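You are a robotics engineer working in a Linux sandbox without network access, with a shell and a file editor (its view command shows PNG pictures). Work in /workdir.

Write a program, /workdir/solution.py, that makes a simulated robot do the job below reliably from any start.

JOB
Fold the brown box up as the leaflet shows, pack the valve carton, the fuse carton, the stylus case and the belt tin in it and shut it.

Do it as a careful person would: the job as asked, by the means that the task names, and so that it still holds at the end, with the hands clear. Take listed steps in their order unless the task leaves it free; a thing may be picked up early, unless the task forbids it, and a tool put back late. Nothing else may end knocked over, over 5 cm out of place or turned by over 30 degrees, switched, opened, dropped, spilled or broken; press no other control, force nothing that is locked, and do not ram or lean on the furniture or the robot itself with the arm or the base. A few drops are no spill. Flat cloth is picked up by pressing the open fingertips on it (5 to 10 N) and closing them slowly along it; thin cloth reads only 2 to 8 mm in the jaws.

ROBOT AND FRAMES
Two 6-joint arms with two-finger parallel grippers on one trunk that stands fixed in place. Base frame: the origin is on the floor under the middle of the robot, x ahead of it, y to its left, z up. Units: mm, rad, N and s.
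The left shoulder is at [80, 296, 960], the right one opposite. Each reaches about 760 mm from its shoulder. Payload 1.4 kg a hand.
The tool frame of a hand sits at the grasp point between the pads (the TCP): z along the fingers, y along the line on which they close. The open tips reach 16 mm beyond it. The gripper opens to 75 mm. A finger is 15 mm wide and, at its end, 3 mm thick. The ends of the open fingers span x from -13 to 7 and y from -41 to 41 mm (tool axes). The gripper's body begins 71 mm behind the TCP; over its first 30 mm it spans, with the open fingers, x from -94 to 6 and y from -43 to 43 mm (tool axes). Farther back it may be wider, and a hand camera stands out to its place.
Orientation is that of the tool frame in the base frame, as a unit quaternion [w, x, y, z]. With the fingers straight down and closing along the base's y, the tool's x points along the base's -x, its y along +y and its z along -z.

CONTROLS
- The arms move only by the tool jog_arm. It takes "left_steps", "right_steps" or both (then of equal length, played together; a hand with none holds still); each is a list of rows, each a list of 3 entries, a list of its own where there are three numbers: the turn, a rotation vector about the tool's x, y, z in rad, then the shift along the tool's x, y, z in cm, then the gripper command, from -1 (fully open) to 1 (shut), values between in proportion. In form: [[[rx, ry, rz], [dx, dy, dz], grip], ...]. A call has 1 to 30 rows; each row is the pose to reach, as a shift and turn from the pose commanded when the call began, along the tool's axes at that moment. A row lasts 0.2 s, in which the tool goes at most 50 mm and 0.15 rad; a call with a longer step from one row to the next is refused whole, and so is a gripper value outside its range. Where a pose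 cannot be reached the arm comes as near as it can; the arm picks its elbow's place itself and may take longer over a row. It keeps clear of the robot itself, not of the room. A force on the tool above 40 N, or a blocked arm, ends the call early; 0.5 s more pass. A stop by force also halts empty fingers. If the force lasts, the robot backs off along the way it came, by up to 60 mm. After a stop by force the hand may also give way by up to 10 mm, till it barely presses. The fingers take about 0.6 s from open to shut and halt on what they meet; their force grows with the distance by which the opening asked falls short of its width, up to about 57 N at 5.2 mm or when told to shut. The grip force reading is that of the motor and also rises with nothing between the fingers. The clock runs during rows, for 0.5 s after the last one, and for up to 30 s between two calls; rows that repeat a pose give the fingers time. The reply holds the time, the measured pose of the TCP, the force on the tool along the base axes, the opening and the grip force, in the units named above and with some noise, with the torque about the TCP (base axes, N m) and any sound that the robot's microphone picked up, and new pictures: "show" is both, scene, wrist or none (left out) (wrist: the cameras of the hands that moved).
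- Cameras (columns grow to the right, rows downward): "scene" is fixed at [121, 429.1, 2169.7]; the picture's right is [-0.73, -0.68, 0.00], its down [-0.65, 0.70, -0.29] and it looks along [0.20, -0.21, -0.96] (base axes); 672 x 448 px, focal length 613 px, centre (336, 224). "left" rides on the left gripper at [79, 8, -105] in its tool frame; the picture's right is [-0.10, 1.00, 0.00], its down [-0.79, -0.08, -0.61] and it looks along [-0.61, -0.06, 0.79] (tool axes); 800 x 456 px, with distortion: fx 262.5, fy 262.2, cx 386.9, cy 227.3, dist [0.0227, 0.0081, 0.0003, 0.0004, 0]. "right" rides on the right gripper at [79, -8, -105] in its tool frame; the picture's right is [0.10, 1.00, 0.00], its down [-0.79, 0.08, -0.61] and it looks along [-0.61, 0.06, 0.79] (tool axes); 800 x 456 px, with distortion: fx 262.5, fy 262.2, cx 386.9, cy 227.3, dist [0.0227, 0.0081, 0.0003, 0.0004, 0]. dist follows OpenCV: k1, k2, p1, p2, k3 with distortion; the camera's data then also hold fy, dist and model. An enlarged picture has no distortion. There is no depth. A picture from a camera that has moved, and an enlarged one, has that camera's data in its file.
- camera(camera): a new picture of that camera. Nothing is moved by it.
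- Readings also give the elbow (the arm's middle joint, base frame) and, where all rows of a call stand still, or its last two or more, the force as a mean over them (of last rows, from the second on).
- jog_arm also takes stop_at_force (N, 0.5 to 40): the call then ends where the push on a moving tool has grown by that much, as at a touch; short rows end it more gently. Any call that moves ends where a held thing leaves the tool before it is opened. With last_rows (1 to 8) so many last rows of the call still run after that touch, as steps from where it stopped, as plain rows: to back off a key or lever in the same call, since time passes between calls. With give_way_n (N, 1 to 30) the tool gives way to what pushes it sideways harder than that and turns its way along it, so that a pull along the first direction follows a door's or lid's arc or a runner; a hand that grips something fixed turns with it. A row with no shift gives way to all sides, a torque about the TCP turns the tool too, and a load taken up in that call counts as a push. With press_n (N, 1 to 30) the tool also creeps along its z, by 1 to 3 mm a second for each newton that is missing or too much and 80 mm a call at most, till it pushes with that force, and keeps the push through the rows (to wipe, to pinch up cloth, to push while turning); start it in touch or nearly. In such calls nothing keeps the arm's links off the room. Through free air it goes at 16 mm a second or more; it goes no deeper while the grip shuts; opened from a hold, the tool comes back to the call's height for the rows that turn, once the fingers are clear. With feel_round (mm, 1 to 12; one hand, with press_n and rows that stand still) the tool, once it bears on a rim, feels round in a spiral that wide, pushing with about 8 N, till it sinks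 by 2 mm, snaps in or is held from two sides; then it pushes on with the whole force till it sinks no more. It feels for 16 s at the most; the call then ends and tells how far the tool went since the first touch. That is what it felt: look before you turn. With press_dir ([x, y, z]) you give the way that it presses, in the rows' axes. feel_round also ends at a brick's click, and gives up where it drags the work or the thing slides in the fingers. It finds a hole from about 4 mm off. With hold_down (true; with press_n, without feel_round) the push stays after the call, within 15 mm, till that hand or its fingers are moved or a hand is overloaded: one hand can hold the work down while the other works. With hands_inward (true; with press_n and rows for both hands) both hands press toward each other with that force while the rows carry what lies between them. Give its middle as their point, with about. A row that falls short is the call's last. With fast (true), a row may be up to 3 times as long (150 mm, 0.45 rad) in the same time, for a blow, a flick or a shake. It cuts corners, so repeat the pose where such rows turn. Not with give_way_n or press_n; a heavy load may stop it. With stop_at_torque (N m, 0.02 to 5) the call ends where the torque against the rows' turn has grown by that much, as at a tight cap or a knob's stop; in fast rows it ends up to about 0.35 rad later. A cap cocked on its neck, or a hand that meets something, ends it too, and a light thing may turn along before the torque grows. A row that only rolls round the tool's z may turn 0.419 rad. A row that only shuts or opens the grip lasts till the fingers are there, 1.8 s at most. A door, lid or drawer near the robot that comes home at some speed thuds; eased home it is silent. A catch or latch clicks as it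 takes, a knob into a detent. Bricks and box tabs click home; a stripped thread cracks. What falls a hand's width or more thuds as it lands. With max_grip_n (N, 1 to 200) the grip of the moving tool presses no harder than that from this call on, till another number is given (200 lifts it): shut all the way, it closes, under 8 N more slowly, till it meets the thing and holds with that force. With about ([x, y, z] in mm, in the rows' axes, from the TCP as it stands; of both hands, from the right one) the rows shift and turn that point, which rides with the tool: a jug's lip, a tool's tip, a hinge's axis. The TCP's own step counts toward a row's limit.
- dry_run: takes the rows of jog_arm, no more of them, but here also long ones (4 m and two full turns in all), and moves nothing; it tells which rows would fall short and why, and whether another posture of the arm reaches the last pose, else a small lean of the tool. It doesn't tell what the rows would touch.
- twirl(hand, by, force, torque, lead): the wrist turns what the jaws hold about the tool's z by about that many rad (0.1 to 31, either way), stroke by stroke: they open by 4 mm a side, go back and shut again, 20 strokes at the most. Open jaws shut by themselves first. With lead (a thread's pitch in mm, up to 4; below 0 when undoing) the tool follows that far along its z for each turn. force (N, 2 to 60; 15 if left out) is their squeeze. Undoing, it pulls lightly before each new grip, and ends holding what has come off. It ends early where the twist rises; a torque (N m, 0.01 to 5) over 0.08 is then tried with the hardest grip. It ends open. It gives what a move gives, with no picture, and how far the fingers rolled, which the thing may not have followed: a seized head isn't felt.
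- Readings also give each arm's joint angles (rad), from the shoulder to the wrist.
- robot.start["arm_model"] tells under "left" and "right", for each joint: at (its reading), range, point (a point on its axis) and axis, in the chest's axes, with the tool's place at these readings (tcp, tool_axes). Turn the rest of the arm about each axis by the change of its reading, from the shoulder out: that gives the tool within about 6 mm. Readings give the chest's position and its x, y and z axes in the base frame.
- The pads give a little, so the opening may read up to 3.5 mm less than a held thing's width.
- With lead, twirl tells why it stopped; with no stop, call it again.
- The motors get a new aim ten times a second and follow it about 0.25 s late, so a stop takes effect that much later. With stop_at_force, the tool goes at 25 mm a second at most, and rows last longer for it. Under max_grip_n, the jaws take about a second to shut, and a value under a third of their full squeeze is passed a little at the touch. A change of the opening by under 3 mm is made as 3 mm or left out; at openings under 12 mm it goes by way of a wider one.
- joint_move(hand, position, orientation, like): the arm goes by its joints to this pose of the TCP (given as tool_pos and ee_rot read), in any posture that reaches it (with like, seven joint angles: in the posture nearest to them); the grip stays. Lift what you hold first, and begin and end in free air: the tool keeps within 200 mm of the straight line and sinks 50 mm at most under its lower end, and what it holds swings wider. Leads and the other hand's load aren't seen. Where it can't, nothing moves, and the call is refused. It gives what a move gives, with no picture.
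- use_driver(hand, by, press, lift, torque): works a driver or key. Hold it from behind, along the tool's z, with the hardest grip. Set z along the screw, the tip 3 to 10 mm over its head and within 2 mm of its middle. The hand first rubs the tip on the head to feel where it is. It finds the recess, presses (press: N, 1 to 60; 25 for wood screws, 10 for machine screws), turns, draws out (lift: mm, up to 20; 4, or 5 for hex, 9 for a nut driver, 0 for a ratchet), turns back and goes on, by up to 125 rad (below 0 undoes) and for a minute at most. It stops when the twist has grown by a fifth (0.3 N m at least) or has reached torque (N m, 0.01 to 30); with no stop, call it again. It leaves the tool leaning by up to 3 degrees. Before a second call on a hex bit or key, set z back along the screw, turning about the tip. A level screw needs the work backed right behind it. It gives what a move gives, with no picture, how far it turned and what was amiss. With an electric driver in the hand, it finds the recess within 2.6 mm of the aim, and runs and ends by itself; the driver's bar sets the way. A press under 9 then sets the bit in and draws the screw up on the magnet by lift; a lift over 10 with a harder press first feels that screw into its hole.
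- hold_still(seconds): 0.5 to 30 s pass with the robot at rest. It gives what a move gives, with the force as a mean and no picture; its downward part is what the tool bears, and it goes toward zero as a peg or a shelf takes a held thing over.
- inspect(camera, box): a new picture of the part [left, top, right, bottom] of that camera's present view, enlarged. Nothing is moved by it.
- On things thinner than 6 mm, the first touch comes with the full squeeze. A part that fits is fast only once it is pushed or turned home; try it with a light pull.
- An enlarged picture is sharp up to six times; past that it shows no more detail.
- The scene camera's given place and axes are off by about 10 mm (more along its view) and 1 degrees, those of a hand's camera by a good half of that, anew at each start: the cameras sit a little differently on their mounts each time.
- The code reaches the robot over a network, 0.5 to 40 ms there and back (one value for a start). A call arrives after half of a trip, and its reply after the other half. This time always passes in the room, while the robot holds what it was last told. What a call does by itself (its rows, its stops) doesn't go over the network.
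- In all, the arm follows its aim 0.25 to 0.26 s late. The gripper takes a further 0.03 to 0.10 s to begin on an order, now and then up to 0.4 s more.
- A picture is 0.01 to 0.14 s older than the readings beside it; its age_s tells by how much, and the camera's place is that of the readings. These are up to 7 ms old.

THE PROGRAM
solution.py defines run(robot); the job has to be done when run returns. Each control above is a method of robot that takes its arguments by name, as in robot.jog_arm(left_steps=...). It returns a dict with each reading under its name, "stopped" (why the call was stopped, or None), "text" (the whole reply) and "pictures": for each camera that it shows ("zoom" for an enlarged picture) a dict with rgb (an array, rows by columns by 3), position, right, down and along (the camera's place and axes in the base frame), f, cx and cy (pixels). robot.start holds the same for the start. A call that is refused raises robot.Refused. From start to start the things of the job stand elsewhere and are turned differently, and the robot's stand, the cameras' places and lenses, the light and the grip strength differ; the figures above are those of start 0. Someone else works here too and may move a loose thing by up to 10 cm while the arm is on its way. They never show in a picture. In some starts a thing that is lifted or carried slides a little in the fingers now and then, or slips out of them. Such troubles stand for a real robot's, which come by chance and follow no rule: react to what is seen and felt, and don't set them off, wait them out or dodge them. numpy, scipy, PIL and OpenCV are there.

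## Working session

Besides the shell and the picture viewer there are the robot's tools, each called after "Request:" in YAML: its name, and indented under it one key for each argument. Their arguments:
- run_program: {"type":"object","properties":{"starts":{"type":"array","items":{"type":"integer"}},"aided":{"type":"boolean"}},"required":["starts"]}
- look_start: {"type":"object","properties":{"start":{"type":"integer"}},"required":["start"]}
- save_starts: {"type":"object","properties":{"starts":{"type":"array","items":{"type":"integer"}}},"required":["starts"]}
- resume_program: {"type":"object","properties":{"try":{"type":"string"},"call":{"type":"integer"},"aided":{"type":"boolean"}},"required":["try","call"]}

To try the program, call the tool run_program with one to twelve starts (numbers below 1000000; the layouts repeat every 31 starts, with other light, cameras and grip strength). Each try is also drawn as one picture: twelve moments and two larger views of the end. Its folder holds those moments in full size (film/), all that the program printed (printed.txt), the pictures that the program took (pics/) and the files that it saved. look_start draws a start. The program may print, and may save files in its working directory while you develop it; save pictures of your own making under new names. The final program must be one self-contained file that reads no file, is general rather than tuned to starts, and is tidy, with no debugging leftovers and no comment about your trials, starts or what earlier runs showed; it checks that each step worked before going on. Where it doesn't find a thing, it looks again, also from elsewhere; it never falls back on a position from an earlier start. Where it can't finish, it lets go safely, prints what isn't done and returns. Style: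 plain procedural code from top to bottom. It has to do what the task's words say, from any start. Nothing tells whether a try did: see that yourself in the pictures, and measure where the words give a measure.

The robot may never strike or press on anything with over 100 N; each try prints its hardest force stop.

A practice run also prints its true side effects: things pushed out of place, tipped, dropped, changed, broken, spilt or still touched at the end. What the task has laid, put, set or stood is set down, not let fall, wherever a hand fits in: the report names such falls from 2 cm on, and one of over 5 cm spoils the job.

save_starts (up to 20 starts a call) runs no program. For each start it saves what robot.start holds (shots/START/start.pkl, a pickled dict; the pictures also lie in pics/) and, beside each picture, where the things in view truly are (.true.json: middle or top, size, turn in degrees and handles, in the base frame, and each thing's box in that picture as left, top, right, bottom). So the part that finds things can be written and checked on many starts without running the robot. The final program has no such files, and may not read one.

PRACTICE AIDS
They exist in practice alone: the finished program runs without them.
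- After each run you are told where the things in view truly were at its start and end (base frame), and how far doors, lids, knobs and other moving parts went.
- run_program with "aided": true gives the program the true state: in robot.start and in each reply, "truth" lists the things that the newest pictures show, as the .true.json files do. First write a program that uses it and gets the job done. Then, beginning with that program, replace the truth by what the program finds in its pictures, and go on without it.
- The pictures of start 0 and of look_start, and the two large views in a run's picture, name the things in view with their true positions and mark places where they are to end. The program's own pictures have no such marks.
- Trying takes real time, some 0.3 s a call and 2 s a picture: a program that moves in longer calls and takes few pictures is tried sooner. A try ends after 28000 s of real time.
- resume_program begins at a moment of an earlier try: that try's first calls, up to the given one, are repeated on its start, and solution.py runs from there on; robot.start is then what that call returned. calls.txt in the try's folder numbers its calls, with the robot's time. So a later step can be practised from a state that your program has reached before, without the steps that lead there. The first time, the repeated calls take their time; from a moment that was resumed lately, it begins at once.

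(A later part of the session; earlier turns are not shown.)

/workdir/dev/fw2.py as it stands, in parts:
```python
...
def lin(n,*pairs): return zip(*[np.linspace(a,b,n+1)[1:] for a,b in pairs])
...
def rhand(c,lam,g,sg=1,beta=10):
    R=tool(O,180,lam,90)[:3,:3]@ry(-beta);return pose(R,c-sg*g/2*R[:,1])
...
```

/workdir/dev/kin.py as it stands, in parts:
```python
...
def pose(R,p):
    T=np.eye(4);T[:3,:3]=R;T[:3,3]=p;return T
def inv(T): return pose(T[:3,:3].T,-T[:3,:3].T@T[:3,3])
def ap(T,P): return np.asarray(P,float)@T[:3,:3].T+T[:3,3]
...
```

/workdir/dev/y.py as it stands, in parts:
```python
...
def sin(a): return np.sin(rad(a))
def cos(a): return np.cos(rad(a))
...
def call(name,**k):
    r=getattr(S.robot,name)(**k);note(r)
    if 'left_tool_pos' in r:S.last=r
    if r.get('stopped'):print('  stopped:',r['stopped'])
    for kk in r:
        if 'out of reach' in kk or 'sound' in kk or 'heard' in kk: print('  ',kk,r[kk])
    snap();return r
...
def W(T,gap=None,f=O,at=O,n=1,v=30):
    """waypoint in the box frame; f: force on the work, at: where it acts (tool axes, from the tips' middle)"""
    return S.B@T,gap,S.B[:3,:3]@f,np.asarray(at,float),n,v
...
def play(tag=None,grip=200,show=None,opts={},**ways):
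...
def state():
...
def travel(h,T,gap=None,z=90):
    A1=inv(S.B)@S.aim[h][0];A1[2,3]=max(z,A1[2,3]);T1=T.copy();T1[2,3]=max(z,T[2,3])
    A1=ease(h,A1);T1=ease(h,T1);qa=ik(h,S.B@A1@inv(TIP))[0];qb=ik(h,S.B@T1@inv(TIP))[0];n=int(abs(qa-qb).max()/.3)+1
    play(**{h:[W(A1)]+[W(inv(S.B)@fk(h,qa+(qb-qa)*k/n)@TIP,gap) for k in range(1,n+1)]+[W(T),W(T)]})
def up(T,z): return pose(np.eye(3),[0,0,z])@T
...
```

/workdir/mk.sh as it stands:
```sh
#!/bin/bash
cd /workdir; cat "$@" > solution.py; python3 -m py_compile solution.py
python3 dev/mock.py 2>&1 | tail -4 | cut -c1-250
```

```bash
cd /workdir && cat dev/ops2.py dev/fw2.py
```

```text
class Flap:
    def __init__(s,key,H,out,L,cam,h='left'):
        s.key=key;s.H=np.r_[H,0];s.out=out;s.u=azv(out);s.L=L;s.cam=cam;s.h=h;s.y=np.sign(s.P(0,0,0)[:3,1]@s.u)
    def P(s,d,a,g,z=2.8): return tool(s.H+s.u*(-d+g/2*cos(a))+Z*(z+g/2*sin(a)),s.cam,a,s.out+180)
    def W(s,d,a,g,N=0,push=0,z=2.8,ask=None,share=1,**k): return W(s.P(d,a,g,z),g if ask is None else ask,-N*Z-push*s.u,[0,-s.y*g/2*share,0],**k)
    def G(s,th,r): return tool(s.H+[0,0,1.4]+r*(Z*sin(th)+s.u*cos(th)),s.cam,th-90,s.out+180)
    def go(s,tag,ways,**k): return play(tag,**{s.h:ways},**k)
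def stuck(f,d,t0,a0,a):
    """flap angle and gap when the edge, met at angle t0 with tilt a0, stays on the same spot of the finger"""
    e=-(d+f.L*cos(t0))*sin(a0)+f.L*sin(t0)*cos(a0);th=a+deg(np.arcsin(min(1,(e+d*sin(a))/f.L)));return th,d*cos(a)+f.L*cos(th-a)
def land(f,d,a,N,share=1):
    f.go(None,[f.W(d,a,75,z=12,v=15),f.W(d,a,75,z=8,n=2)])
    f.go(None,[f.W(d,a,75,z=2,n=3),f.W(d,a,75,3,z=2,n=2,share=share),f.W(d,a,75,N,n=4,share=share)])
def ratchet(f,d,t0,tilt,N=22,F=12,push=3,n=6):
    _,g=stuck(f,d,t0,-2.5,-2.5)
    f.go('close',[f.W(d,-2.5,g,N,push,ask=0,share=.5),f.W(d,-2.5,g,N,push,ask=0,share=.5,n=4)],grip=F)
    ways=[f.W(d,a,stuck(f,d,t0,-2.5,a)[1],N,push,ask=0) for a in np.linspace(-2.5,tilt,n+1)[1:]];th=stuck(f,d,t0,-2.5,tilt)[0]
    f.go(f'tilt th{th:.0f}',ways,grip=F)
    f.go('back',[f.W(d,tilt-5,75,10,n=2),f.W(d,-2.5,75,10,n=4,share=.5),f.W(d,-2.5,75,N,n=2,share=.5)]);return .57*(th-9)
def over(f,d,a0,a1,N=24,F=20,push=4,top=138):
    g1=d*sin(180-top)/sin(top-a1)-4
    f.go('over',[f.W(d,a,g,N,push*s,ask=g-4) for s,a,g in zip(np.minimum(1,np.linspace(.3,2,10)),np.minimum(a1,np.linspace(a0,a1+(a1-a0)*.5,10)),np.linspace(72,g1,10))]+[f.W(d,a1,g1,N,push,ask=g1-4,n=2)],grip=F)
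    f.go('open',[f.W(d,a1,75,12,n=5),f.W(d,a0,75,0,z=6,n=3)])
def lift(f,tilts=(16,28),F=12,N=21):
    d=min(27,75-f.L-7);travel(f.h,f.P(d,-2.5,75,30),75);land(f,d,-2.5,N,.4);t=0
    for a in tilts:t=ratchet(f,d,t,a,N,F)
    f.go(None,[f.W(d,-2.5,75,0,z=3,n=3)]);resetbox()
def face(f,t0,lam=20):
    L=f.L;a=min(18,(L*sin(t0)-1.5)/cos(lam));ax=f.u*sin(lam)+Z*cos(lam);y=-f.u*cos(lam)+Z*sin(lam)
    def at(th,g,off=O): return tool(f.H+L*(f.u*cos(th)+Z*sin(th))-a*ax+y*g/2+off,f.cam,-lam,f.out+180)
    need=lambda th:(a*cos(th+lam)+2.8)/sin(th+lam)
    f.go(None,[W(at(t0,60,f.u*14+Z*8),60,v=12),W(at(t0,60,f.u*10),60,n=2),W(at(t0,need(t0)+8),need(t0)+8,n=6)])
    f.go('shut',[W(at(th,need(th)),need(th)-3 if need(th)>11 else 0) for th in np.linspace(t0,90-lam,7)]+[W(f.G(90-lam,L-a),0),W(f.G(90-lam,L-a),0,n=2)]);return L-a
def carry(f,r,B,th=86):
    A=S.B;n=nsteps(A,B,20,.08);f.go('carry',[W(f.G(th,r),n=2)]+[W(inv(A)@between(A,B,k/n)@f.G(th,r)) for k in range(1,n+1)]);S.B=B
def fold(f,B1=None,B2=None,top=138,lam=20,**k):
    lift(f,**k);r=face(f,max(8,ang(f.key)),lam)
    if B1 is not None:carry(f,r,B1)
    for c in range(3):
        f.go('fold',[W(f.G(t,r)) for t in np.r_[np.arange(84,top,6.5),top,top]])
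        f.go(None,[W(f.G(t,r)) for t in np.r_[np.arange(top,84,-6.5),84]])
    if B2 is not None:carry(f,r,B2)
    f.go(None,[W(f.G(82,r),30),W(f.G(82,r),30,n=2)])
    f.go('off',[W(f.G(82,r+35),v=12)]);resetbox()
def hold(h,p,cam,lean=0,toward=None,N=15,gap=0):
    T=tool([*p,3.5],cam,lean,cam if toward is None else toward);travel(h,up(T,30),gap);play('hold',**{h:[W(up(T,8),v=15),W(T,n=3),W(T,f=-3*Z,n=2),W(T,f=-N*Z,n=3)]});return T
def unhold(h,T): play(**{h:[W(T,n=3),W(up(T,70))]})
def ear(h,sx,sy,side=84,top=140,times=3):
    u=np.array([sx*cos(side),0,sin(side)]);w=np.array([-sx*sin(side),0,cos(side)]);e0=np.array([0,sy,0.]);H=np.array([96.5*sx,65.8*sy,1.4]);rho=32 if sx<0 else 42
    def at(psi):
        e=e0*cos(psi)+w*sin(psi);x=e*sx;return pose(np.c_[x,np.cross(-u,x),-u],H+u*23+e*rho)
    travel(h,up(at(0),45),36);play('grip',**{h:[W(at(0),v=15),W(at(0)),W(at(0),0),W(at(0),0,n=3)]})
    for c in range(times):
        play('ear',**{h:[W(at(p)) for p in np.arange(6 if c==0 else 86,top+1,6)]+[W(at(top))]})
        play(**{h:[W(at(p)) for p in np.arange(top,79,-6)]})
    play('off',**{h:[W(at(80),30),W(at(80),30,n=2),W(up(at(80),45),v=15)]})
def roll(h='right',beta=15,x=0,show=None):
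    def T(y,z,lam,g):
        R=tool(O,180,lam,-90)[:3,:3]@ry(-beta);j=R[:,1]*np.sign(R[1,1]);return pose(R,np.array([x,y,z])-j*g/2)
    arc=lambda r,a:(-69-r*cos(a)-2*sin(a),1.4+r*sin(a)-2*cos(a))
    travel(h,T(-185,25,50,0),0)
    play('under',**{h:[W(T(-182,7,50,0),v=8),W(T(-160,7,50,0),v=5)]})
    play('wall',**{h:[W(T(*arc(r,a),lam,0)) for r,a,lam in zip(np.interp(np.arange(14),[0,4,8,13],[88,72,72,84]),np.linspace(10,92,14),np.linspace(50,25,14))]})
    top=lambda s,a:(-66+s*sin(a)-2*cos(a),50+s*cos(a)+2*sin(a))
    play('top',**{h:[W(T(*top(34,a),lam,g),g,f=np.array([0,5*max(0,cos(a)),-6*sin(a)])) for a,lam,g in zip(np.linspace(10,90,9),np.linspace(25,15,9),np.linspace(10,60,9))]})
    if show:zoomat([0,-60,20],100)
    play('down',**{h:[W(T(*top(s,a),lam,g),g,f=np.array([0,0,-8.])) for s,a,lam,g in zip(np.linspace(33,28,5),np.linspace(100,140,5),np.linspace(12,0,5),np.linspace(58,34,5))]})
    if show:zoomat([0,-60,20],100)
    play('squeeze',**{h:[W(T(-70.4+g,z,0,g),g if g>12 else 0,f=np.array([0,0,-4.])) for g,z in ((24,26),(18,24),(13,22),(10,20),(10,20),(10,20),(10,20))]})
    play('open',**{h:[W(T(-53,20,0,25),25,n=3),W(T(-53,75,0,25),v=15)]})
def ev(D): return np.array([0,-cos(D),sin(D)])
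def nv(D): return np.array([0,sin(D),cos(D)])
def wallpt(x,phi,wt,iw,s): return np.array([x,-69,1.4])+48*ev(phi)+7*ev(phi+wt)+s*ev(phi+wt+iw)
def lin(n,*pairs): return zip(*[np.linspace(a,b,n+1)[1:] for a,b in pairs])
def look(c='left'): call('camera',camera=c);print('    ',state())
def about(R,p): return pose(R,np.asarray(p,float)-R@p)
def sidegrip(th,y=30,r=20,slant=26,sx=-1):
    return about(ry(-sx*(th-90)),[96.5*sx,0,1.4])@tool([96.5*sx,y,1.4+r],90,slant,90)
def rhand(c,lam,g,sg=1,beta=10):
    R=tool(O,180,lam,90)[:3,:3]@ry(-beta);return pose(R,c-sg*g/2*R[:,1])
def rtip(c,lam,g,F=O,ask=None,sg=1,**k): return W(rhand(c,lam,g,sg),g if ask is None else ask,F,[0,sg*g/2,0],**k)
def follow(h,steps,F,top,extra=lambda:{},tag=''):
    """steps: (pose, gap, contact in tool axes, push direction); the push grows till the fingertip keeps up"""
    for T,g,at,n in steps:
        for k in range(4):
            play(**{h:[W(T,g,F*n,at,n=2)]},**extra())
            lag=(ap(T,at)-ap(tipnow(h),at))@n;Jv=jac(h,S.q[h],ap(S.B@T,at))[:3].T@(S.B[:3,:3]@n)
            print(f'   {tag} F{F:.1f} lag{lag:.0f} e{ap(tipnow(h),at)-ap(T,at)}',state())
            F=float(np.clip(F+.7*lag*1000/(Jv@(Jv/KP)),0,top))
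            if lag<5 or F>=top:break
    return F
def frontwall(x=5):
    T=sidegrip(80);travel('left',up(T,45),36);play('side',left=[W(T,v=12),W(T),W(T,0),W(T,n=3)])
    P=lambda y,z:np.array([x,y,z]);out=lambda c,l,F=O,g=75,**k:rtip(c,l,g,F,sg=-1,**k)
    unhold('right',inv(S.B)@S.aim['right'][0]);travel('right',rhand(P(-200,25),-50,75,-1),75)
    L=lambda N,Fy=0,**k:W(sidegrip(92),f=np.array([0,-Fy,-N]),**k)
    tilt=about(rx(-5),[0,285,0]);play('tilt',left=[W(tilt@sidegrip(68),n=5),W(tilt@sidegrip(68),n=2)],right=[out(P(-195,7),-50,n=5)])
    play('under',right=[out(P(-125,6),-50,v=8),out(P(-103,6),-50,2*Z,v=8)])
    play('down',left=[L(0,n=5),L(18,3,n=4)],right=[out(P(-103,6),-50,5*Z,n=7)])
    wall=lambda a,r:np.array([x,-69,1.4])+r*ev(a)-1.4*nv(a)
    top=lambda a,b,c,s:wallpt(x,a,b,c,s)-1.4*nv(a+b+c)
    step=lambda c,l,g,sg,n:(rhand(c,l,g,sg),g,[0,sg*g/2,0],n)
    follow('right',[step(wall(a,35),-46,75,-1,nv(a)) for a in range(20,91,10)],6,14,tag='FW')
    play('back',right=[out(wall(a,35),-46,F*nv(a)) for a,F in lin(5,(90,45),(7,0))]+[out(P(-125,15),-46,v=10),out(P(-190,25),-48,v=15),rtip(P(-175,36),-50,10,v=15,n=3),rtip(top(30,0,0,22),-50,10,v=8)])
    F=follow('right',[step(top(a,b,b,s),l,g,1,nv(a+2*b)) for a,b,l,g,s in lin(6,(32,90),(0,6),(-50,-40),(10,50),(22,28))],1,8,tag='up')
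    F=follow('right',[step(top(90,b,12,28),l,50,1,nv(102+b)) for b,l in lin(9,(0,90),(-40,-15))],4,14,tag='WT')
    call('camera',camera='right')
    F=follow('right',[step(top(90,90,c,30),-15,g,1,nv(180+c*.6)) for c,g in lin(4,(12,52),(48,32))],F,16,tag='IW')
    call('camera',camera='right')
    mid=lambda g,z,l,D,ask:W(rhand(np.array([x,-70.4+g/2,z]),l,0),ask,np.array([0,1,-D]))
    play('squeeze',right=[mid(g,z,l,7,g-2) for g,z,l in lin(4,(30,14),(22,18),(-14,-3))]+[mid(10,18,0,4,0)]*4,show='wrist')
    play('open',right=[W(rhand(np.array([x,-65.5,18]),0,0),25,n=3),W(rhand(np.array([x,-65.5,80]),0,0),v=15)],show='wrist')
    play('off',left=[L(0,n=2),W(sidegrip(88),30,n=3),W(up(sidegrip(88),60),v=15)],show='both')
```

```bash
cd /workdir && cat dev/lid2.py dev/e22.py
```

```text
EX=np.array([1.,0,0])
def el(D): return np.array([0,cos(D),sin(D)])
def nl(D): return np.array([0,-sin(D),cos(D)])
def lidp(x,bw,lid,s,d=-1.4): return np.array([x,69,1.4])+48*el(bw)+s*el(bw+lid)+d*nl(bw+lid)
def unit(v): return v/np.linalg.norm(v)
def jaws(a,j,upw,cam,g):
    """fingertip A at a, the other finger along j, wrist toward upw, camera side toward cam"""
    z=-unit(upw-j*(upw@j));x=np.cross(j,z);sg=np.sign(x@cam);return pose(np.c_[x*sg,j*sg,z],a+j*g/2),np.array([0,-sg*g/2,0])
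def vee(xa,xb,bw,lid,fl=56):
    D=bw+lid;a=lidp(xa,bw,lid,129,0)+np.interp(D,[50,105,123],[0,5,18])*el(D+fl)-1.4*nl(D+fl)+[0,6*max(0,sin(D+fl)),0];ax=np.clip(D-35,88,100)
    k=np.clip((D-50)/70,0,1);b=k*lidp(xb,bw,lid,95,24)+(1-k)*(a*[0,1,1]+[xb,15,-35]);g=min(75,np.linalg.norm(b-a))
    T,at=jaws(a,unit(b-a),el(ax),nl(ax),g);return T,g,at
def pusher(x,bw,lid,out=8,s=82,d=24):
    u=el(102)*cos(out)+EX*sin(out);T,_=jaws(lidp(x,bw,lid,s,d),nl(102),u,-EX,0);return T@pose(np.eye(3),[-6,0,0])
def peek():
    call('camera',camera='left');s=state();call('camera',camera='right');print('    ',s,state())
def V(xa,xb,bw,lid,F,side=0,**k):
    T,g,at=vee(xa,xb,bw,lid);return W(T,g,F+side*EX,at*(1-2*side/(side+3)),**k)
def raiselid(b0=31,l0=16):
    T0=vee(-72,-135,b0,l0)[0];T0[1,3]+=18;travel('left',T0,75,z=200)
    T=rhand(np.array([62,-65.5,28]),0,0,beta=28);travel('right',up(T,45),36);play(right=[W(T,v=12),W(T),W(T,0),W(T,n=3)]);play('hold',right=[W(T,f=np.array([0,2,-15.]),n=6)])
    R=[V(-72,-135,a,b,F*nl(a+b+20)) for a,b,F in list(lin(12,(b0,90),(l0,26),(2.4,2.6)))]
    for k in (0,6):play('raise',left=R[k:k+6]);peek()
    play('lid',left=[V(-72,-135,90,b,2.6*nl(160)) for b in (29,32,33,33)]);peek()
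    P=pusher(140,90,36);A=T@pose(np.eye(3),[0,0,-40]);A2=A.copy();A2[0,3]=140
    play('let go',left=[V(-72,-135,90,33,2.4*nl(175),n=3)],right=[W(T,n=5),W(T,24,n=3),W(A,v=15),W(A2,0),W(P),W(P)]);peek()
    play('touch',left=[V(-72,xx,90,33,2.4*nl(175),F) for xx,F in lin(4,(-131,-108),(0,2))],right=[W(pusher(xx,90,36),0,-F*EX,[6,0,0]) for xx,F in lin(4,(132,108),(0,2))]);peek()
    play('squeeze',left=[V(xa,xx,90,33,2*nl(175),F) for xa,xx,F in list(lin(5,(-72,-52),(-108,-91),(2,7)))+[(-52,-91,7)]],
         right=[W(pusher(xx,90,36),0,-F*EX,[6,0,0]) for xx,F in list(lin(5,(108,91),(2,7)))+[(91,7)]]);peek()
    play('down',left=[V(-52,-91,90,b,2*nl(170),7) for b in (42,48,54,60,60)],right=[W(pusher(91,90,b),0,-7*EX+nl(150),[6,0,0]) for b in (42,48,54,60,60)]);peek()
    play('loose',left=[V(-52,-96,90,60,3*nl(175),0,n=3),V(-52,-110,90,60,3*nl(175),n=3)],right=[W(pusher(96,90,60),n=3),W(up(pusher(135,90,60),10),n=3)]);peek()
def run(robot):
    resume(robot);resetbox()
    try: raiselid()
    finally: save()
```

View /workdir/pics/leaf.png

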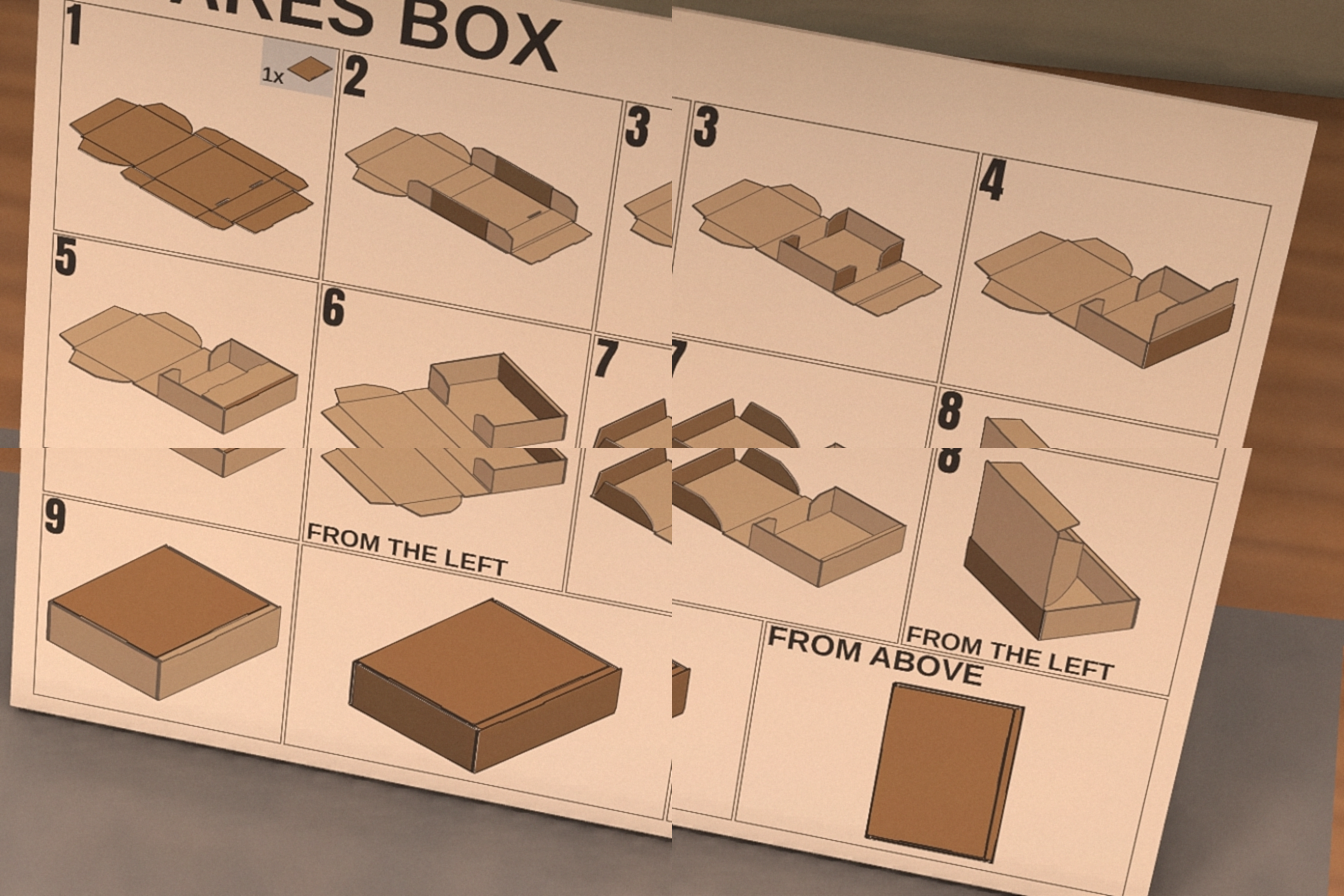

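```bash
cd /workdir && python3 - <<'E'
import json,glob
f=sorted(glob.glob('shots/2/**/*.true.json',recursive=True));print(f)
d=json.load(open([x for x in f if 'scene' in x][0]))
for t in (d if isinstance(d,list) else d.get('things',d)): 
    if 'brown box' in t['name']: print(t)
E
ls runs | tail -30; ls runs/047_start2 runs/047_start2/pics | head -50; cat runs/047_start2/printed.txt | tail -30; cat dev/e20.py
```

```text
['shots/2/pics/000_left.true.json', 'shots/2/pics/000_right.true.json', 'shots/2/pics/000_scene.true.json']
{'name': 'brown box', 'centre': [432.0, 160.0, 741.0], 'size': [193.0, 138.0, 3.0], 'yaw': 8.0, 'tilt': 0, 'foot_top_z': [740.0, 743.0], 'box': [196, 186, 264, 311]}
{'name': 'brown box inside', 'top': [432.0, 162.0, 743.0], 'size': [166.0, 101.0], 'yaw': 8.0}
{'name': 'brown box left side', 'centre': [313.0, 143.0, 741.0], 'moves': 'turns', 'axis': [-0.14, 0.99, 0.0], 'pivot': [337.0, 146.0, 741.0], 'now': 0.0, 'shut_open': [90.0, 0.0], 'box': [198, 277, 274, 331]}
{'name': 'brown box left front ear', 'centre': [327.0, 49.0, 741.0], 'handles': [[339.0, 28.0, 741.0]], 'moves': 'turns', 'axis': [-0.99, -0.14, 0.0], 'pivot': [322.0, 78.0, 741.0], 'now': -0.0, 'shut_open': [90.0, 0.0], 'box': [263, 263, 300, 299]}
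{'name': 'brown box left back ear', 'centre': [300.0, 235.0, 741.0], 'handles': [[307.0, 256.0, 741.0]], 'moves': 'turns', 'axis': [0.99, 0.14, 0.0], 'pivot': [303.0, 208.0, 741.0], 'now': 0.0, 'shut_open': [90.0, 0.0], 'box': [171, 311, 206, 342]}
{'name': 'brown box front wall', 'centre': [446.0, 68.0, 741.0], 'moves': 'turns', 'axis': [-0.99, -0.14, 0.0], 'pivot': [442.0, 92.0, 741.0], 'now': -0.0, 'shut_open': [90.0, 0.0], 'box': [219, 174, 288, 276]}
{'name': 'brown box wall top', 'centre': [449.0, 40.0, 741.0], 'moves': 'turns', 'axis': [-0.99, -0.14, 0.0], 'pivot': [449.0, 44.0, 741.0], 'now': -0.0, 'shut_open': [90.0, 0.0], 'box': [243, 175, 289, 262]}
{'name': 'brown box back wall', 'centre': [419.0, 252.0, 741.0], 'moves': 'turns', 'axis': [0.99, 0.14, 0.0], 'pivot': [423.0, 228.0, 741.0], 'now': -0.0, 'shut_open': [90.0, 0.0], 'box': [167, 309, 196, 323]}
{'name': 'brown box inner wall', 'centre': [453.0, 14.0, 741.0], 'handles': [[455.0, -2.0, 741.0]], 'moves': 'turns', 'axis': [-0.99, -0.14, 0.0], 'pivot': [450.0, 37.0, 741.0], 'now': -0.0, 'shut_open': [90.0, 0.0], 'box': [245, 165, 311, 261]}
{'name': 'brown box left lid wing', 'centre': [298.0, 327.0, 741.0], 'handles': [[282.0, 336.0, 741.0]], 'moves': 'turns', 'axis': [-0.14, 0.99, 0.0], 'pivot': [316.0, 326.0, 741.0], 'now': 0.0, 'shut_open': [90.0, 0.0], 'box': [152, 323, 170, 355]}
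{'name': 'brown box lid', 'centre': [407.0, 339.0, 741.0], 'moves': 'turns', 'axis': [0.99, 0.14, 0.0], 'pivot': [416.0, 276.0, 741.0], 'now': -0.0, 'shut_open': [90.0, 0.0], 'box': [67, 241, 171, 331]}
028_start2
029_start2
030_start2
031_start2
032_start2
033_start2
034_start2
035_start2
036_start2
037_start2
038_start2
039_start2
040_start2
041_start2
042_start2
043_start2
044_start2
045_start2
046_start2
047_start2
048_start2
049_start2
050_start2
051_start2
052_start2
053_start2
054_start2
055_start2
056_start2
057_start2
runs/047_start2:
calls.txt
film
film.png
log.pkl
pics
printed.txt
solution.py

runs/047_start2/pics:
314_left.json
314_left.png
316_right.json
316_right.png
317_left.json
317_left.png
318_right.json
318_right.png
319_left.json
319_left.png
320_right.json
320_right.png
321_left.json
321_left.png
322_right.json
322_right.png
323_left.json
323_left.png
324_right.json
324_right.png
327_right.json
327_right.png
329_right.json
329_right.png
330_left.json
330_left.png
330_scene.json
330_scene.png
332_right.json
332_right.png
#257 slide L d[-4.   3.6 -7.2] F[-1 -1  2] g74.7/0  LS89 LF90 LB90 FW90 WT79 IW100 LID60 LW88 RW89 FL94 box388,154,741,y-10,t0
#258 away R d[-1.8 -0.7 -1.4] F[ 3  3 -1] g0.0/39  BW90
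    
#260 over L d[-4.9  0.5 -6.7] F[-3  3  0] g75.1/0  LID69
    
#262 pinch L d[-3.9 -3.3  1.4] F[ 0 -2  6] g52.2/9  BW84 FL125 box388,151,741,y-10,t0
    
#264 in L d[-4.5 -2.8  5. ] F[-2 -1  8] g51.8/9  LID76
    
#266 open L d[-5.7  5.1 -7.9] F[-2 -1  2] g75.1/0  BW89 LID87 FL94 box385,150,741,y-9,t0
    
#268 shut L d[-5.9  3.1 -2.4] F[-5  3  7] g74.7/0  LB92 BW91 LID92

#270 press L d[-6.3  3.3 -4.2] F[ 1  0 21] g74.4/0 

#272 off L d[-0.3  1.4  0.7] F[-4  1 -2] g75.1/0  LB87 BW55 LID57 box385,116,741,y-1,t0

def run(robot):
    resume(robot);x=-30;T=inv(S.B)@S.aim['right'][0]
    L=lambda b,s,l,g,Fz,Fy=0,**k:W(rhand(lidpt(x,90,b,s),l,g,1,8),g,np.array([0,Fy,-Fz]),[0,g/2,0],**k)
    try:
        play('slide',left=[L(56,66,45,75,4,2,n=8),L(56,66,45,75,4.5,0,n=3)],show='wrist')
        play('away',right=[W(T,n=2),W(T@pose(np.eye(3),[0,0,-110]),v=20)]);call('camera',camera='right');print('   ',state())
        play('over',left=[L(60,66,25,75,5,n=4),L(64,66,-5,75,5,n=6)],show='wrist');call('camera',camera='right');print('   ',state())
        play('pinch',left=[L(64,66,-5,g,5.5) for g in (70,66,62,58,54,50,50)],show='wrist');call('camera',camera='right');print('   ',state())
        play('in',left=[L(76,66,-12,50,6,n=6)],show='wrist');call('camera',camera='right');print('   ',state())
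        play('open',left=[L(77,66,-12,75,6,n=4),L(78,66,22,75,6,n=6)],show='wrist');call('camera',camera='right');print('   ',state())
        play('shut',left=[L(90,66,15,75,8,n=6)]);call('camera',camera='right');print(state())
        play('press',left=[L(90,66,15,75,20,n=6)]);call('camera',camera='right');print(state())
        play('off',left=[L(90,66,15,75,0,n=5),W(up(rhand(lidpt(x,90,90,66),15,75,1,8),110),v=12)],show='both');call('hold_still',seconds=5);call('camera',camera='right');print(state())
    finally: save()
```

View /workdir/runs/047_start2/film.png

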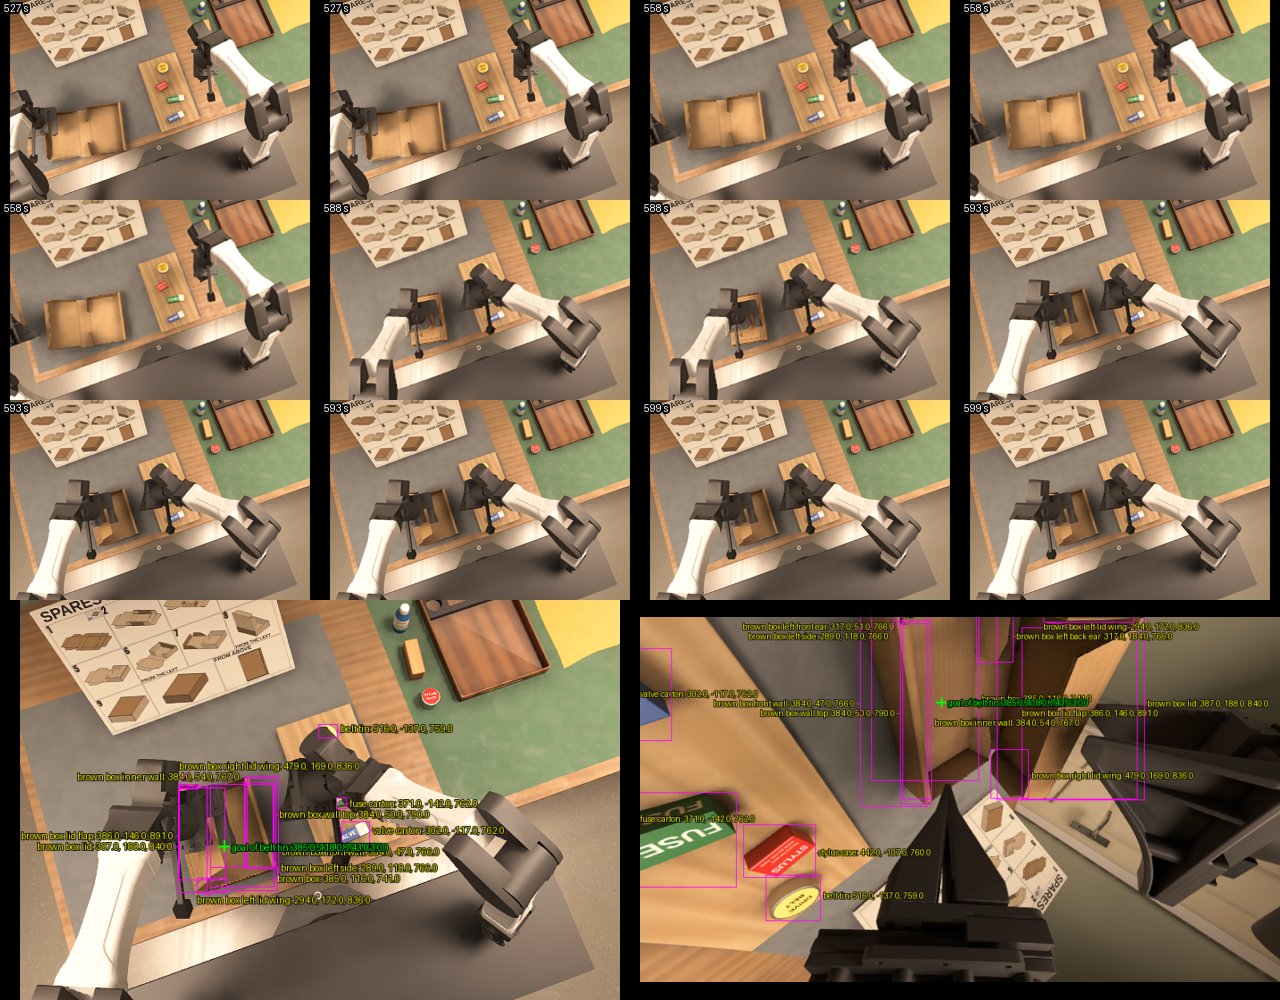

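```bash
cd /workdir && cat dev/flatfit.py | head -30; cat dev/e21.py dev/e15.py; python3 - <<'E'
import json,glob
for f in ['runs/047_start2/pics/329_right.json']:
    print(open(f).read()[:600])
E
```

```text
import sys;sys.path.insert(0,'/workdir/dev')
from base import *
HALF=np.array([(0,285.6),(76.3,285.6),(87.9,246),(93.6,246),(93.6,238.6),(133,223),(132.8,167.2),(125,151.4),(116.4,138.7),(108.6,130.1),(100.5,124.8),(93.2,122.9),(93.2,117.2),(96.8,117.2),(96.6,66),(99.8,66),(99.8,120.6),(133,120.6),(142.7,100.8),(142.6,65.8),(144.5,65.8),(144.5,-65.8),(142.3,-65.8),(142.2,-104.9),(132.3,-124.5),(99.6,-124.5),(99.6,-66),(96.6,-66),(97.6,-74.6),(97.6,-117),(93.4,-117),(90.5,-168),(70.3,-168),(68.3,-171),(37.5,-171),(35.6,-168),(0,-168)])
OUT=np.r_[HALF,HALF[-2:0:-1]*[-1,1]]
SLOT=np.array([(34.9,-60),(34.9,-64.4),(71.4,-64.4),(71.4,-60)])
def samples(polys,step=4):
    P=[];D=[]
    for poly in polys:
        for a,b in zip(poly,np.roll(poly,-1,0)):
            L=np.linalg.norm(b-a)
            if L<7:continue
            n=max(1,int((L-4)/step))
            for s in (2+(np.arange(n)+.5)/n*(L-4))/L:P.append(a+s*(b-a));D.append((b-a)/L)
    return np.array(P),np.array(D)
def campose(p): return pose(Rot.from_matrix(np.array([p['right'],p['down'],p['along']]).T).as_matrix(),p['position'])
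def proj(p,Pc):
    x=Pc[:,0]/Pc[:,2];y=Pc[:,1]/Pc[:,2]
    if 'dist' in p:
        k1,k2,p1,p2,k3=p['dist'];r=x*x+y*y;f=1+k1*r+k2*r*r+k3*r**3
        x,y=x*f+2*p1*x*y+p2*(r+2*x*x),y*f+p1*(r+2*y*y)+2*p2*x*y
    return np.c_[x*p['f']+p['cx']-.5,y*p.get('fy',p['f'])+p['cy']-.5]
def ap(T,P): return P@T[:3,:3].T+T[:3,3]
def fit(p,T,dbg=None,z=2.8):
    rgb=p['rgb'].astype('f4');feat=rgb[...,0]-rgb[...,2]*1.15;dark=cv2.dilate((rgb.max(2)<62).astype('u1'),np.ones((7,7)))
    P,D=samples([OUT]);keep=~((abs(abs(P[:,0])-98)<3)&(abs(P[:,1])>66)&(abs(P[:,1])<125));P=P[keep];D=D[keep]
    P=np.c_[P,np.full(len(P),z)];D=np.c_[D,np.zeros(len(P))];N=np.c_[-D[:,1],D[:,0],D[:,2]]
    h,w=feat.shape
    for rad in (30,30,20,14,10,6,4,3,3):
        f=cv2.GaussianBlur(feat,(0,0),max(.7,rad/12))
        C=inv(T)[:3,3];Q=P.copy();Q[((C-P)*N).sum(1)>0,2]=z
def fold1(f,B1=None,B2=None,top=92,lam=20,**k):
    lift(f,**k);r=face(f,max(8,ang(f.key)),lam);e=78
    if B1 is not None:carry(f,r,B1,e)
    f.go('fold',[W(f.G(t,r)) for t in np.r_[np.arange(e+4,top,6.5),top,top]])
    f.go(None,[W(f.G(t,r)) for t in np.r_[np.arange(top,e,-6.5),e]])
    if B2 is not None:carry(f,r,B2,e)
    f.go(None,[W(f.G(e,r),30),W(f.G(e,r),30,n=2)])
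    f.go('off',[W(f.G(e,r+35),v=12)]);resetbox()
def backwall(B2,top=84):
    T=rhand(np.array([0,-65.5,26]),0,0,beta=20);travel('left',up(T,42),40,z=90);play('grip',left=[W(T,v=12),W(T),W(T,0),W(T,n=3)])
    A=S.B;B=Bp(385,150,3);play('carry',left=[W(inv(A)@between(A,B,k/6)@T) for k in range(1,7)]);S.B=B
    def way(a,N):
        U=about(rx(-a),[0,69,1.4])@T;return W(U,0,-N*Z,ap(inv(U),[0,112,0]))
    play('tip',left=[way(a,min(12,a)) for a in np.r_[4:top+1:4,top]])
    play('down',left=[way(a,max(0,(a-40)/4)) for a in np.arange(top,-1,-6)])
    A=S.B;B=B2;play('carry',left=[W(inv(A)@between(A,B,k/14)@T) for k in range(1,15)]);S.B=B
    play('let',left=[W(T,n=2),W(T,30,n=3),W(up(T,45),v=15)],show='both');resetbox()
def run(robot):
    resume(robot);resetbox()
    try:
        travel('right',tool([120,-380,150],180));resetbox()
        fold1(Flap('LW',[-92.2,195],180,41,270),Bp(322,155,-22),N=20,tilts=(18,30))
        fold1(Flap('RW',[92.2,195],0,41,270),None,None,lam=14,tilts=(20,36),N=18)
        fold1(Flap('FL',[-10,246],90,39.6,180),None,Bp(385,150,-19),lam=25,tilts=(18,30),N=20,top=112)
        backwall(Bp(350,120,-55))
    finally: save()
def run(robot):
    resume(robot);x=5
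    P=lambda y,z:np.array([x,y,z]);top=lambda a,b,c,s:wallpt(x,a,b,c,s)-1.4*nv(a+b+c)
    step=lambda c,l,g,sg,n:(rhand(c,l,g,sg),g,[0,sg*g/2,0],n)
    L=lambda N,Fy=0,**k:W(sidegrip(92),f=np.array([0,-Fy,-N]),**k)
    try:
        F=follow('right',[step(top(90,95,c,28),-15,50,1,nv(185+c*.5)) for c in (15,25,35)],4,12,tag='IW')
        c=top(90,95,35,28)
        play('narrow',right=[rtip(c,l,g,F*nv(200)) for l,g in lin(4,(-15,-5),(50,37))])
        F=follow('right',[step(P(-34,z),-5,37,1,-Z) for z in (24,18,12,6,3)],F,16,tag='plunge')
        call('camera',camera='right')
        mid=lambda g,z,l,D,ask:W(rhand(np.array([x,-70.4+g/2,z]),l,0),ask,np.array([0,0,-D]))
        play('squeeze',right=[mid(g,4,-3,0,0) for g in (37,30,20,10,10,10,10)],show='wrist')
        play('open',right=[W(rhand(np.array([x,-65.5,10]),0,0),25,n=3),W(rhand(np.array([x,-65.5,80]),0,0),v=15)],show='wrist')
        play('off',left=[L(0,n=2),W(sidegrip(88),30,n=3),W(up(sidegrip(88),60),v=15)],show='both')
    finally: save()
{"position": [264.4, -62.4, 941.7], "right": [-0.023, 0.7201, 0.6935], "down": [0.6563, -0.5124, 0.5538], "along": [0.7542, 0.4679, -0.4608], "f": 262.5, "cx": 386.9, "cy": 227.3, "fy": 262.2, "dist": [0.0227, 0.0081, 0.0003, 0.0004, 0], "model": "radial", "age_s": 0.055}
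```

```bash
cd /workdir
cat > dev/lid3.py <<'E'
EX=np.array([1.,0,0])
def el(D): return np.array([0,cos(D),sin(D)])
def nl(D): return np.array([0,-sin(D),cos(D)])
def lidp(x,bw,lid,s,d=-1.4): return np.array([x,69,1.4])+48*el(bw)+s*el(bw+lid)+d*nl(bw+lid)
def unit(v): return v/np.linalg.norm(v)
def jaws(a,j,upw,cam,g):
    z=-unit(upw-j*(upw@j));x=np.cross(j,z);sg=np.sign(x@cam);return pose(np.c_[x*sg,j*sg,z],a+j*g/2),np.array([0,-sg*g/2,0])
def pusher(x,bw,lid,out=9,s=78,d=26):
    u=el(105)*cos(out)+EX*sin(out);T,_=jaws(lidp(x,bw,lid,s,d),nl(105),u,-EX,0);return T@pose(np.eye(3),[-6,0,0])
def peek():
    call('camera',camera='left');s=state();call('camera',camera='right');print('    ',s,state())
def winggrip(bw,lid,w,phi=14,s=90,rho=29):
    D=bw+lid;e=-EX*cos(w)+nl(D)*sin(w);z=-(el(D)*cos(phi)+e*sin(phi));x=el(D)*sin(phi)-e*cos(phi)
    return pose(np.c_[x,np.cross(z,x),z],lidp(-92.2,bw,lid,s,0)+rho*e)
def wing(bw,lid,w,f=O,p=O,side=0,**k):
    T=winggrip(bw,lid,w);f=np.asarray(f,float);at=ap(inv(T),p) if f.any() else O
    if side:at=at*np.linalg.norm(f)/(np.linalg.norm(f)+3*side)
    return W(T,0,f+side*EX,at,**k)
def back(T,d): return T@pose(np.eye(3),[0,0,-d])
def raiselid(b0=32,l0=16,w0=42):
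    G=winggrip(b0,l0,w0);travel('left',back(G,45),32,z=200)
    T=rhand(np.array([62,-65.5,28]),0,0,beta=28);travel('right',up(T,45),36);play(right=[W(T,v=12),W(T),W(T,0),W(T,n=3)]);play('hold',right=[W(T,f=np.array([0,2,-15.]),n=6)])
    play('grip',left=[W(G,v=10),W(G),W(G,0),W(G,n=3)]);peek()
    R=[wing(a,b,w0+4,F*nl(a),lidp(-92,a,b,45,0)) for a,b,F in lin(12,(b0,90),(l0,20),(2,3.2))]
    play('raise',left=R);peek()
    H=lambda b,w,side=0,**k:wing(90,b,w,[0,-1.2,-4],[-88,20,0],side,**k)
    play('lid',left=[H(28,w0+4,n=5)]);peek()
    P=pusher(140,90,30);A=back(T,40);A2=A.copy();A2[0,3]=140
    play(right=[W(T,n=5),W(T,32),W(T,n=3)]);play('let go',right=[W(A,v=15),W(A2,0),W(P),W(P)]);peek()
    play('touch',left=[H(28,w0+8,F) for F in (.5,1,1.5,2)],right=[W(pusher(xx,90,30),0,-F*EX,[6,0,0]) for xx,F in lin(4,(132,112),(0,2))]);peek()
    play('squeeze',left=[H(28,w,F) for w,F in list(lin(7,(w0+8,93),(2,7)))+[(93,7)]],
         right=[W(pusher(xx,90,30),0,-F*EX,[6,0,0]) for xx,F in list(lin(7,(112,90),(2,7)))+[(90,7)]]);peek()
    play('down',left=[H(b,93,7) for b in (33,38,42,46,50,50)],right=[W(pusher(90,90,b),0,-7*EX+nl(140),[6,0,0]) for b in (34,39,43,47,51,51)]);peek()
    play('loose',left=[H(50,88,0,n=6)],right=[W(pusher(96,90,51),n=3),W(up(pusher(135,90,51),10),n=3)]);peek()
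E
./mk.sh dev/kin.py dev/y.py dev/ops2.py dev/fw2.py dev/lid3.py dev/resume.py dev/e22.py 2>&1 | tail -20
```

```text
  File "/workdir/solution.py", line 76, in command
    if e<-.03:raise RuntimeError(f'ik short {h} {e:.2f} {T[:3,3]} {deg(q)}')
              ^^^^^^^^^^^^^^^^^^^^^^^^^^^^^^^^^^^^^^^^^^^^^^^^^^^^^^^^^^^^^^
RuntimeError: ik short left -0.04 [432.8 253.6 947.8] [ -7.3  30.8  74.5  90.4  71.8 118.7]
```

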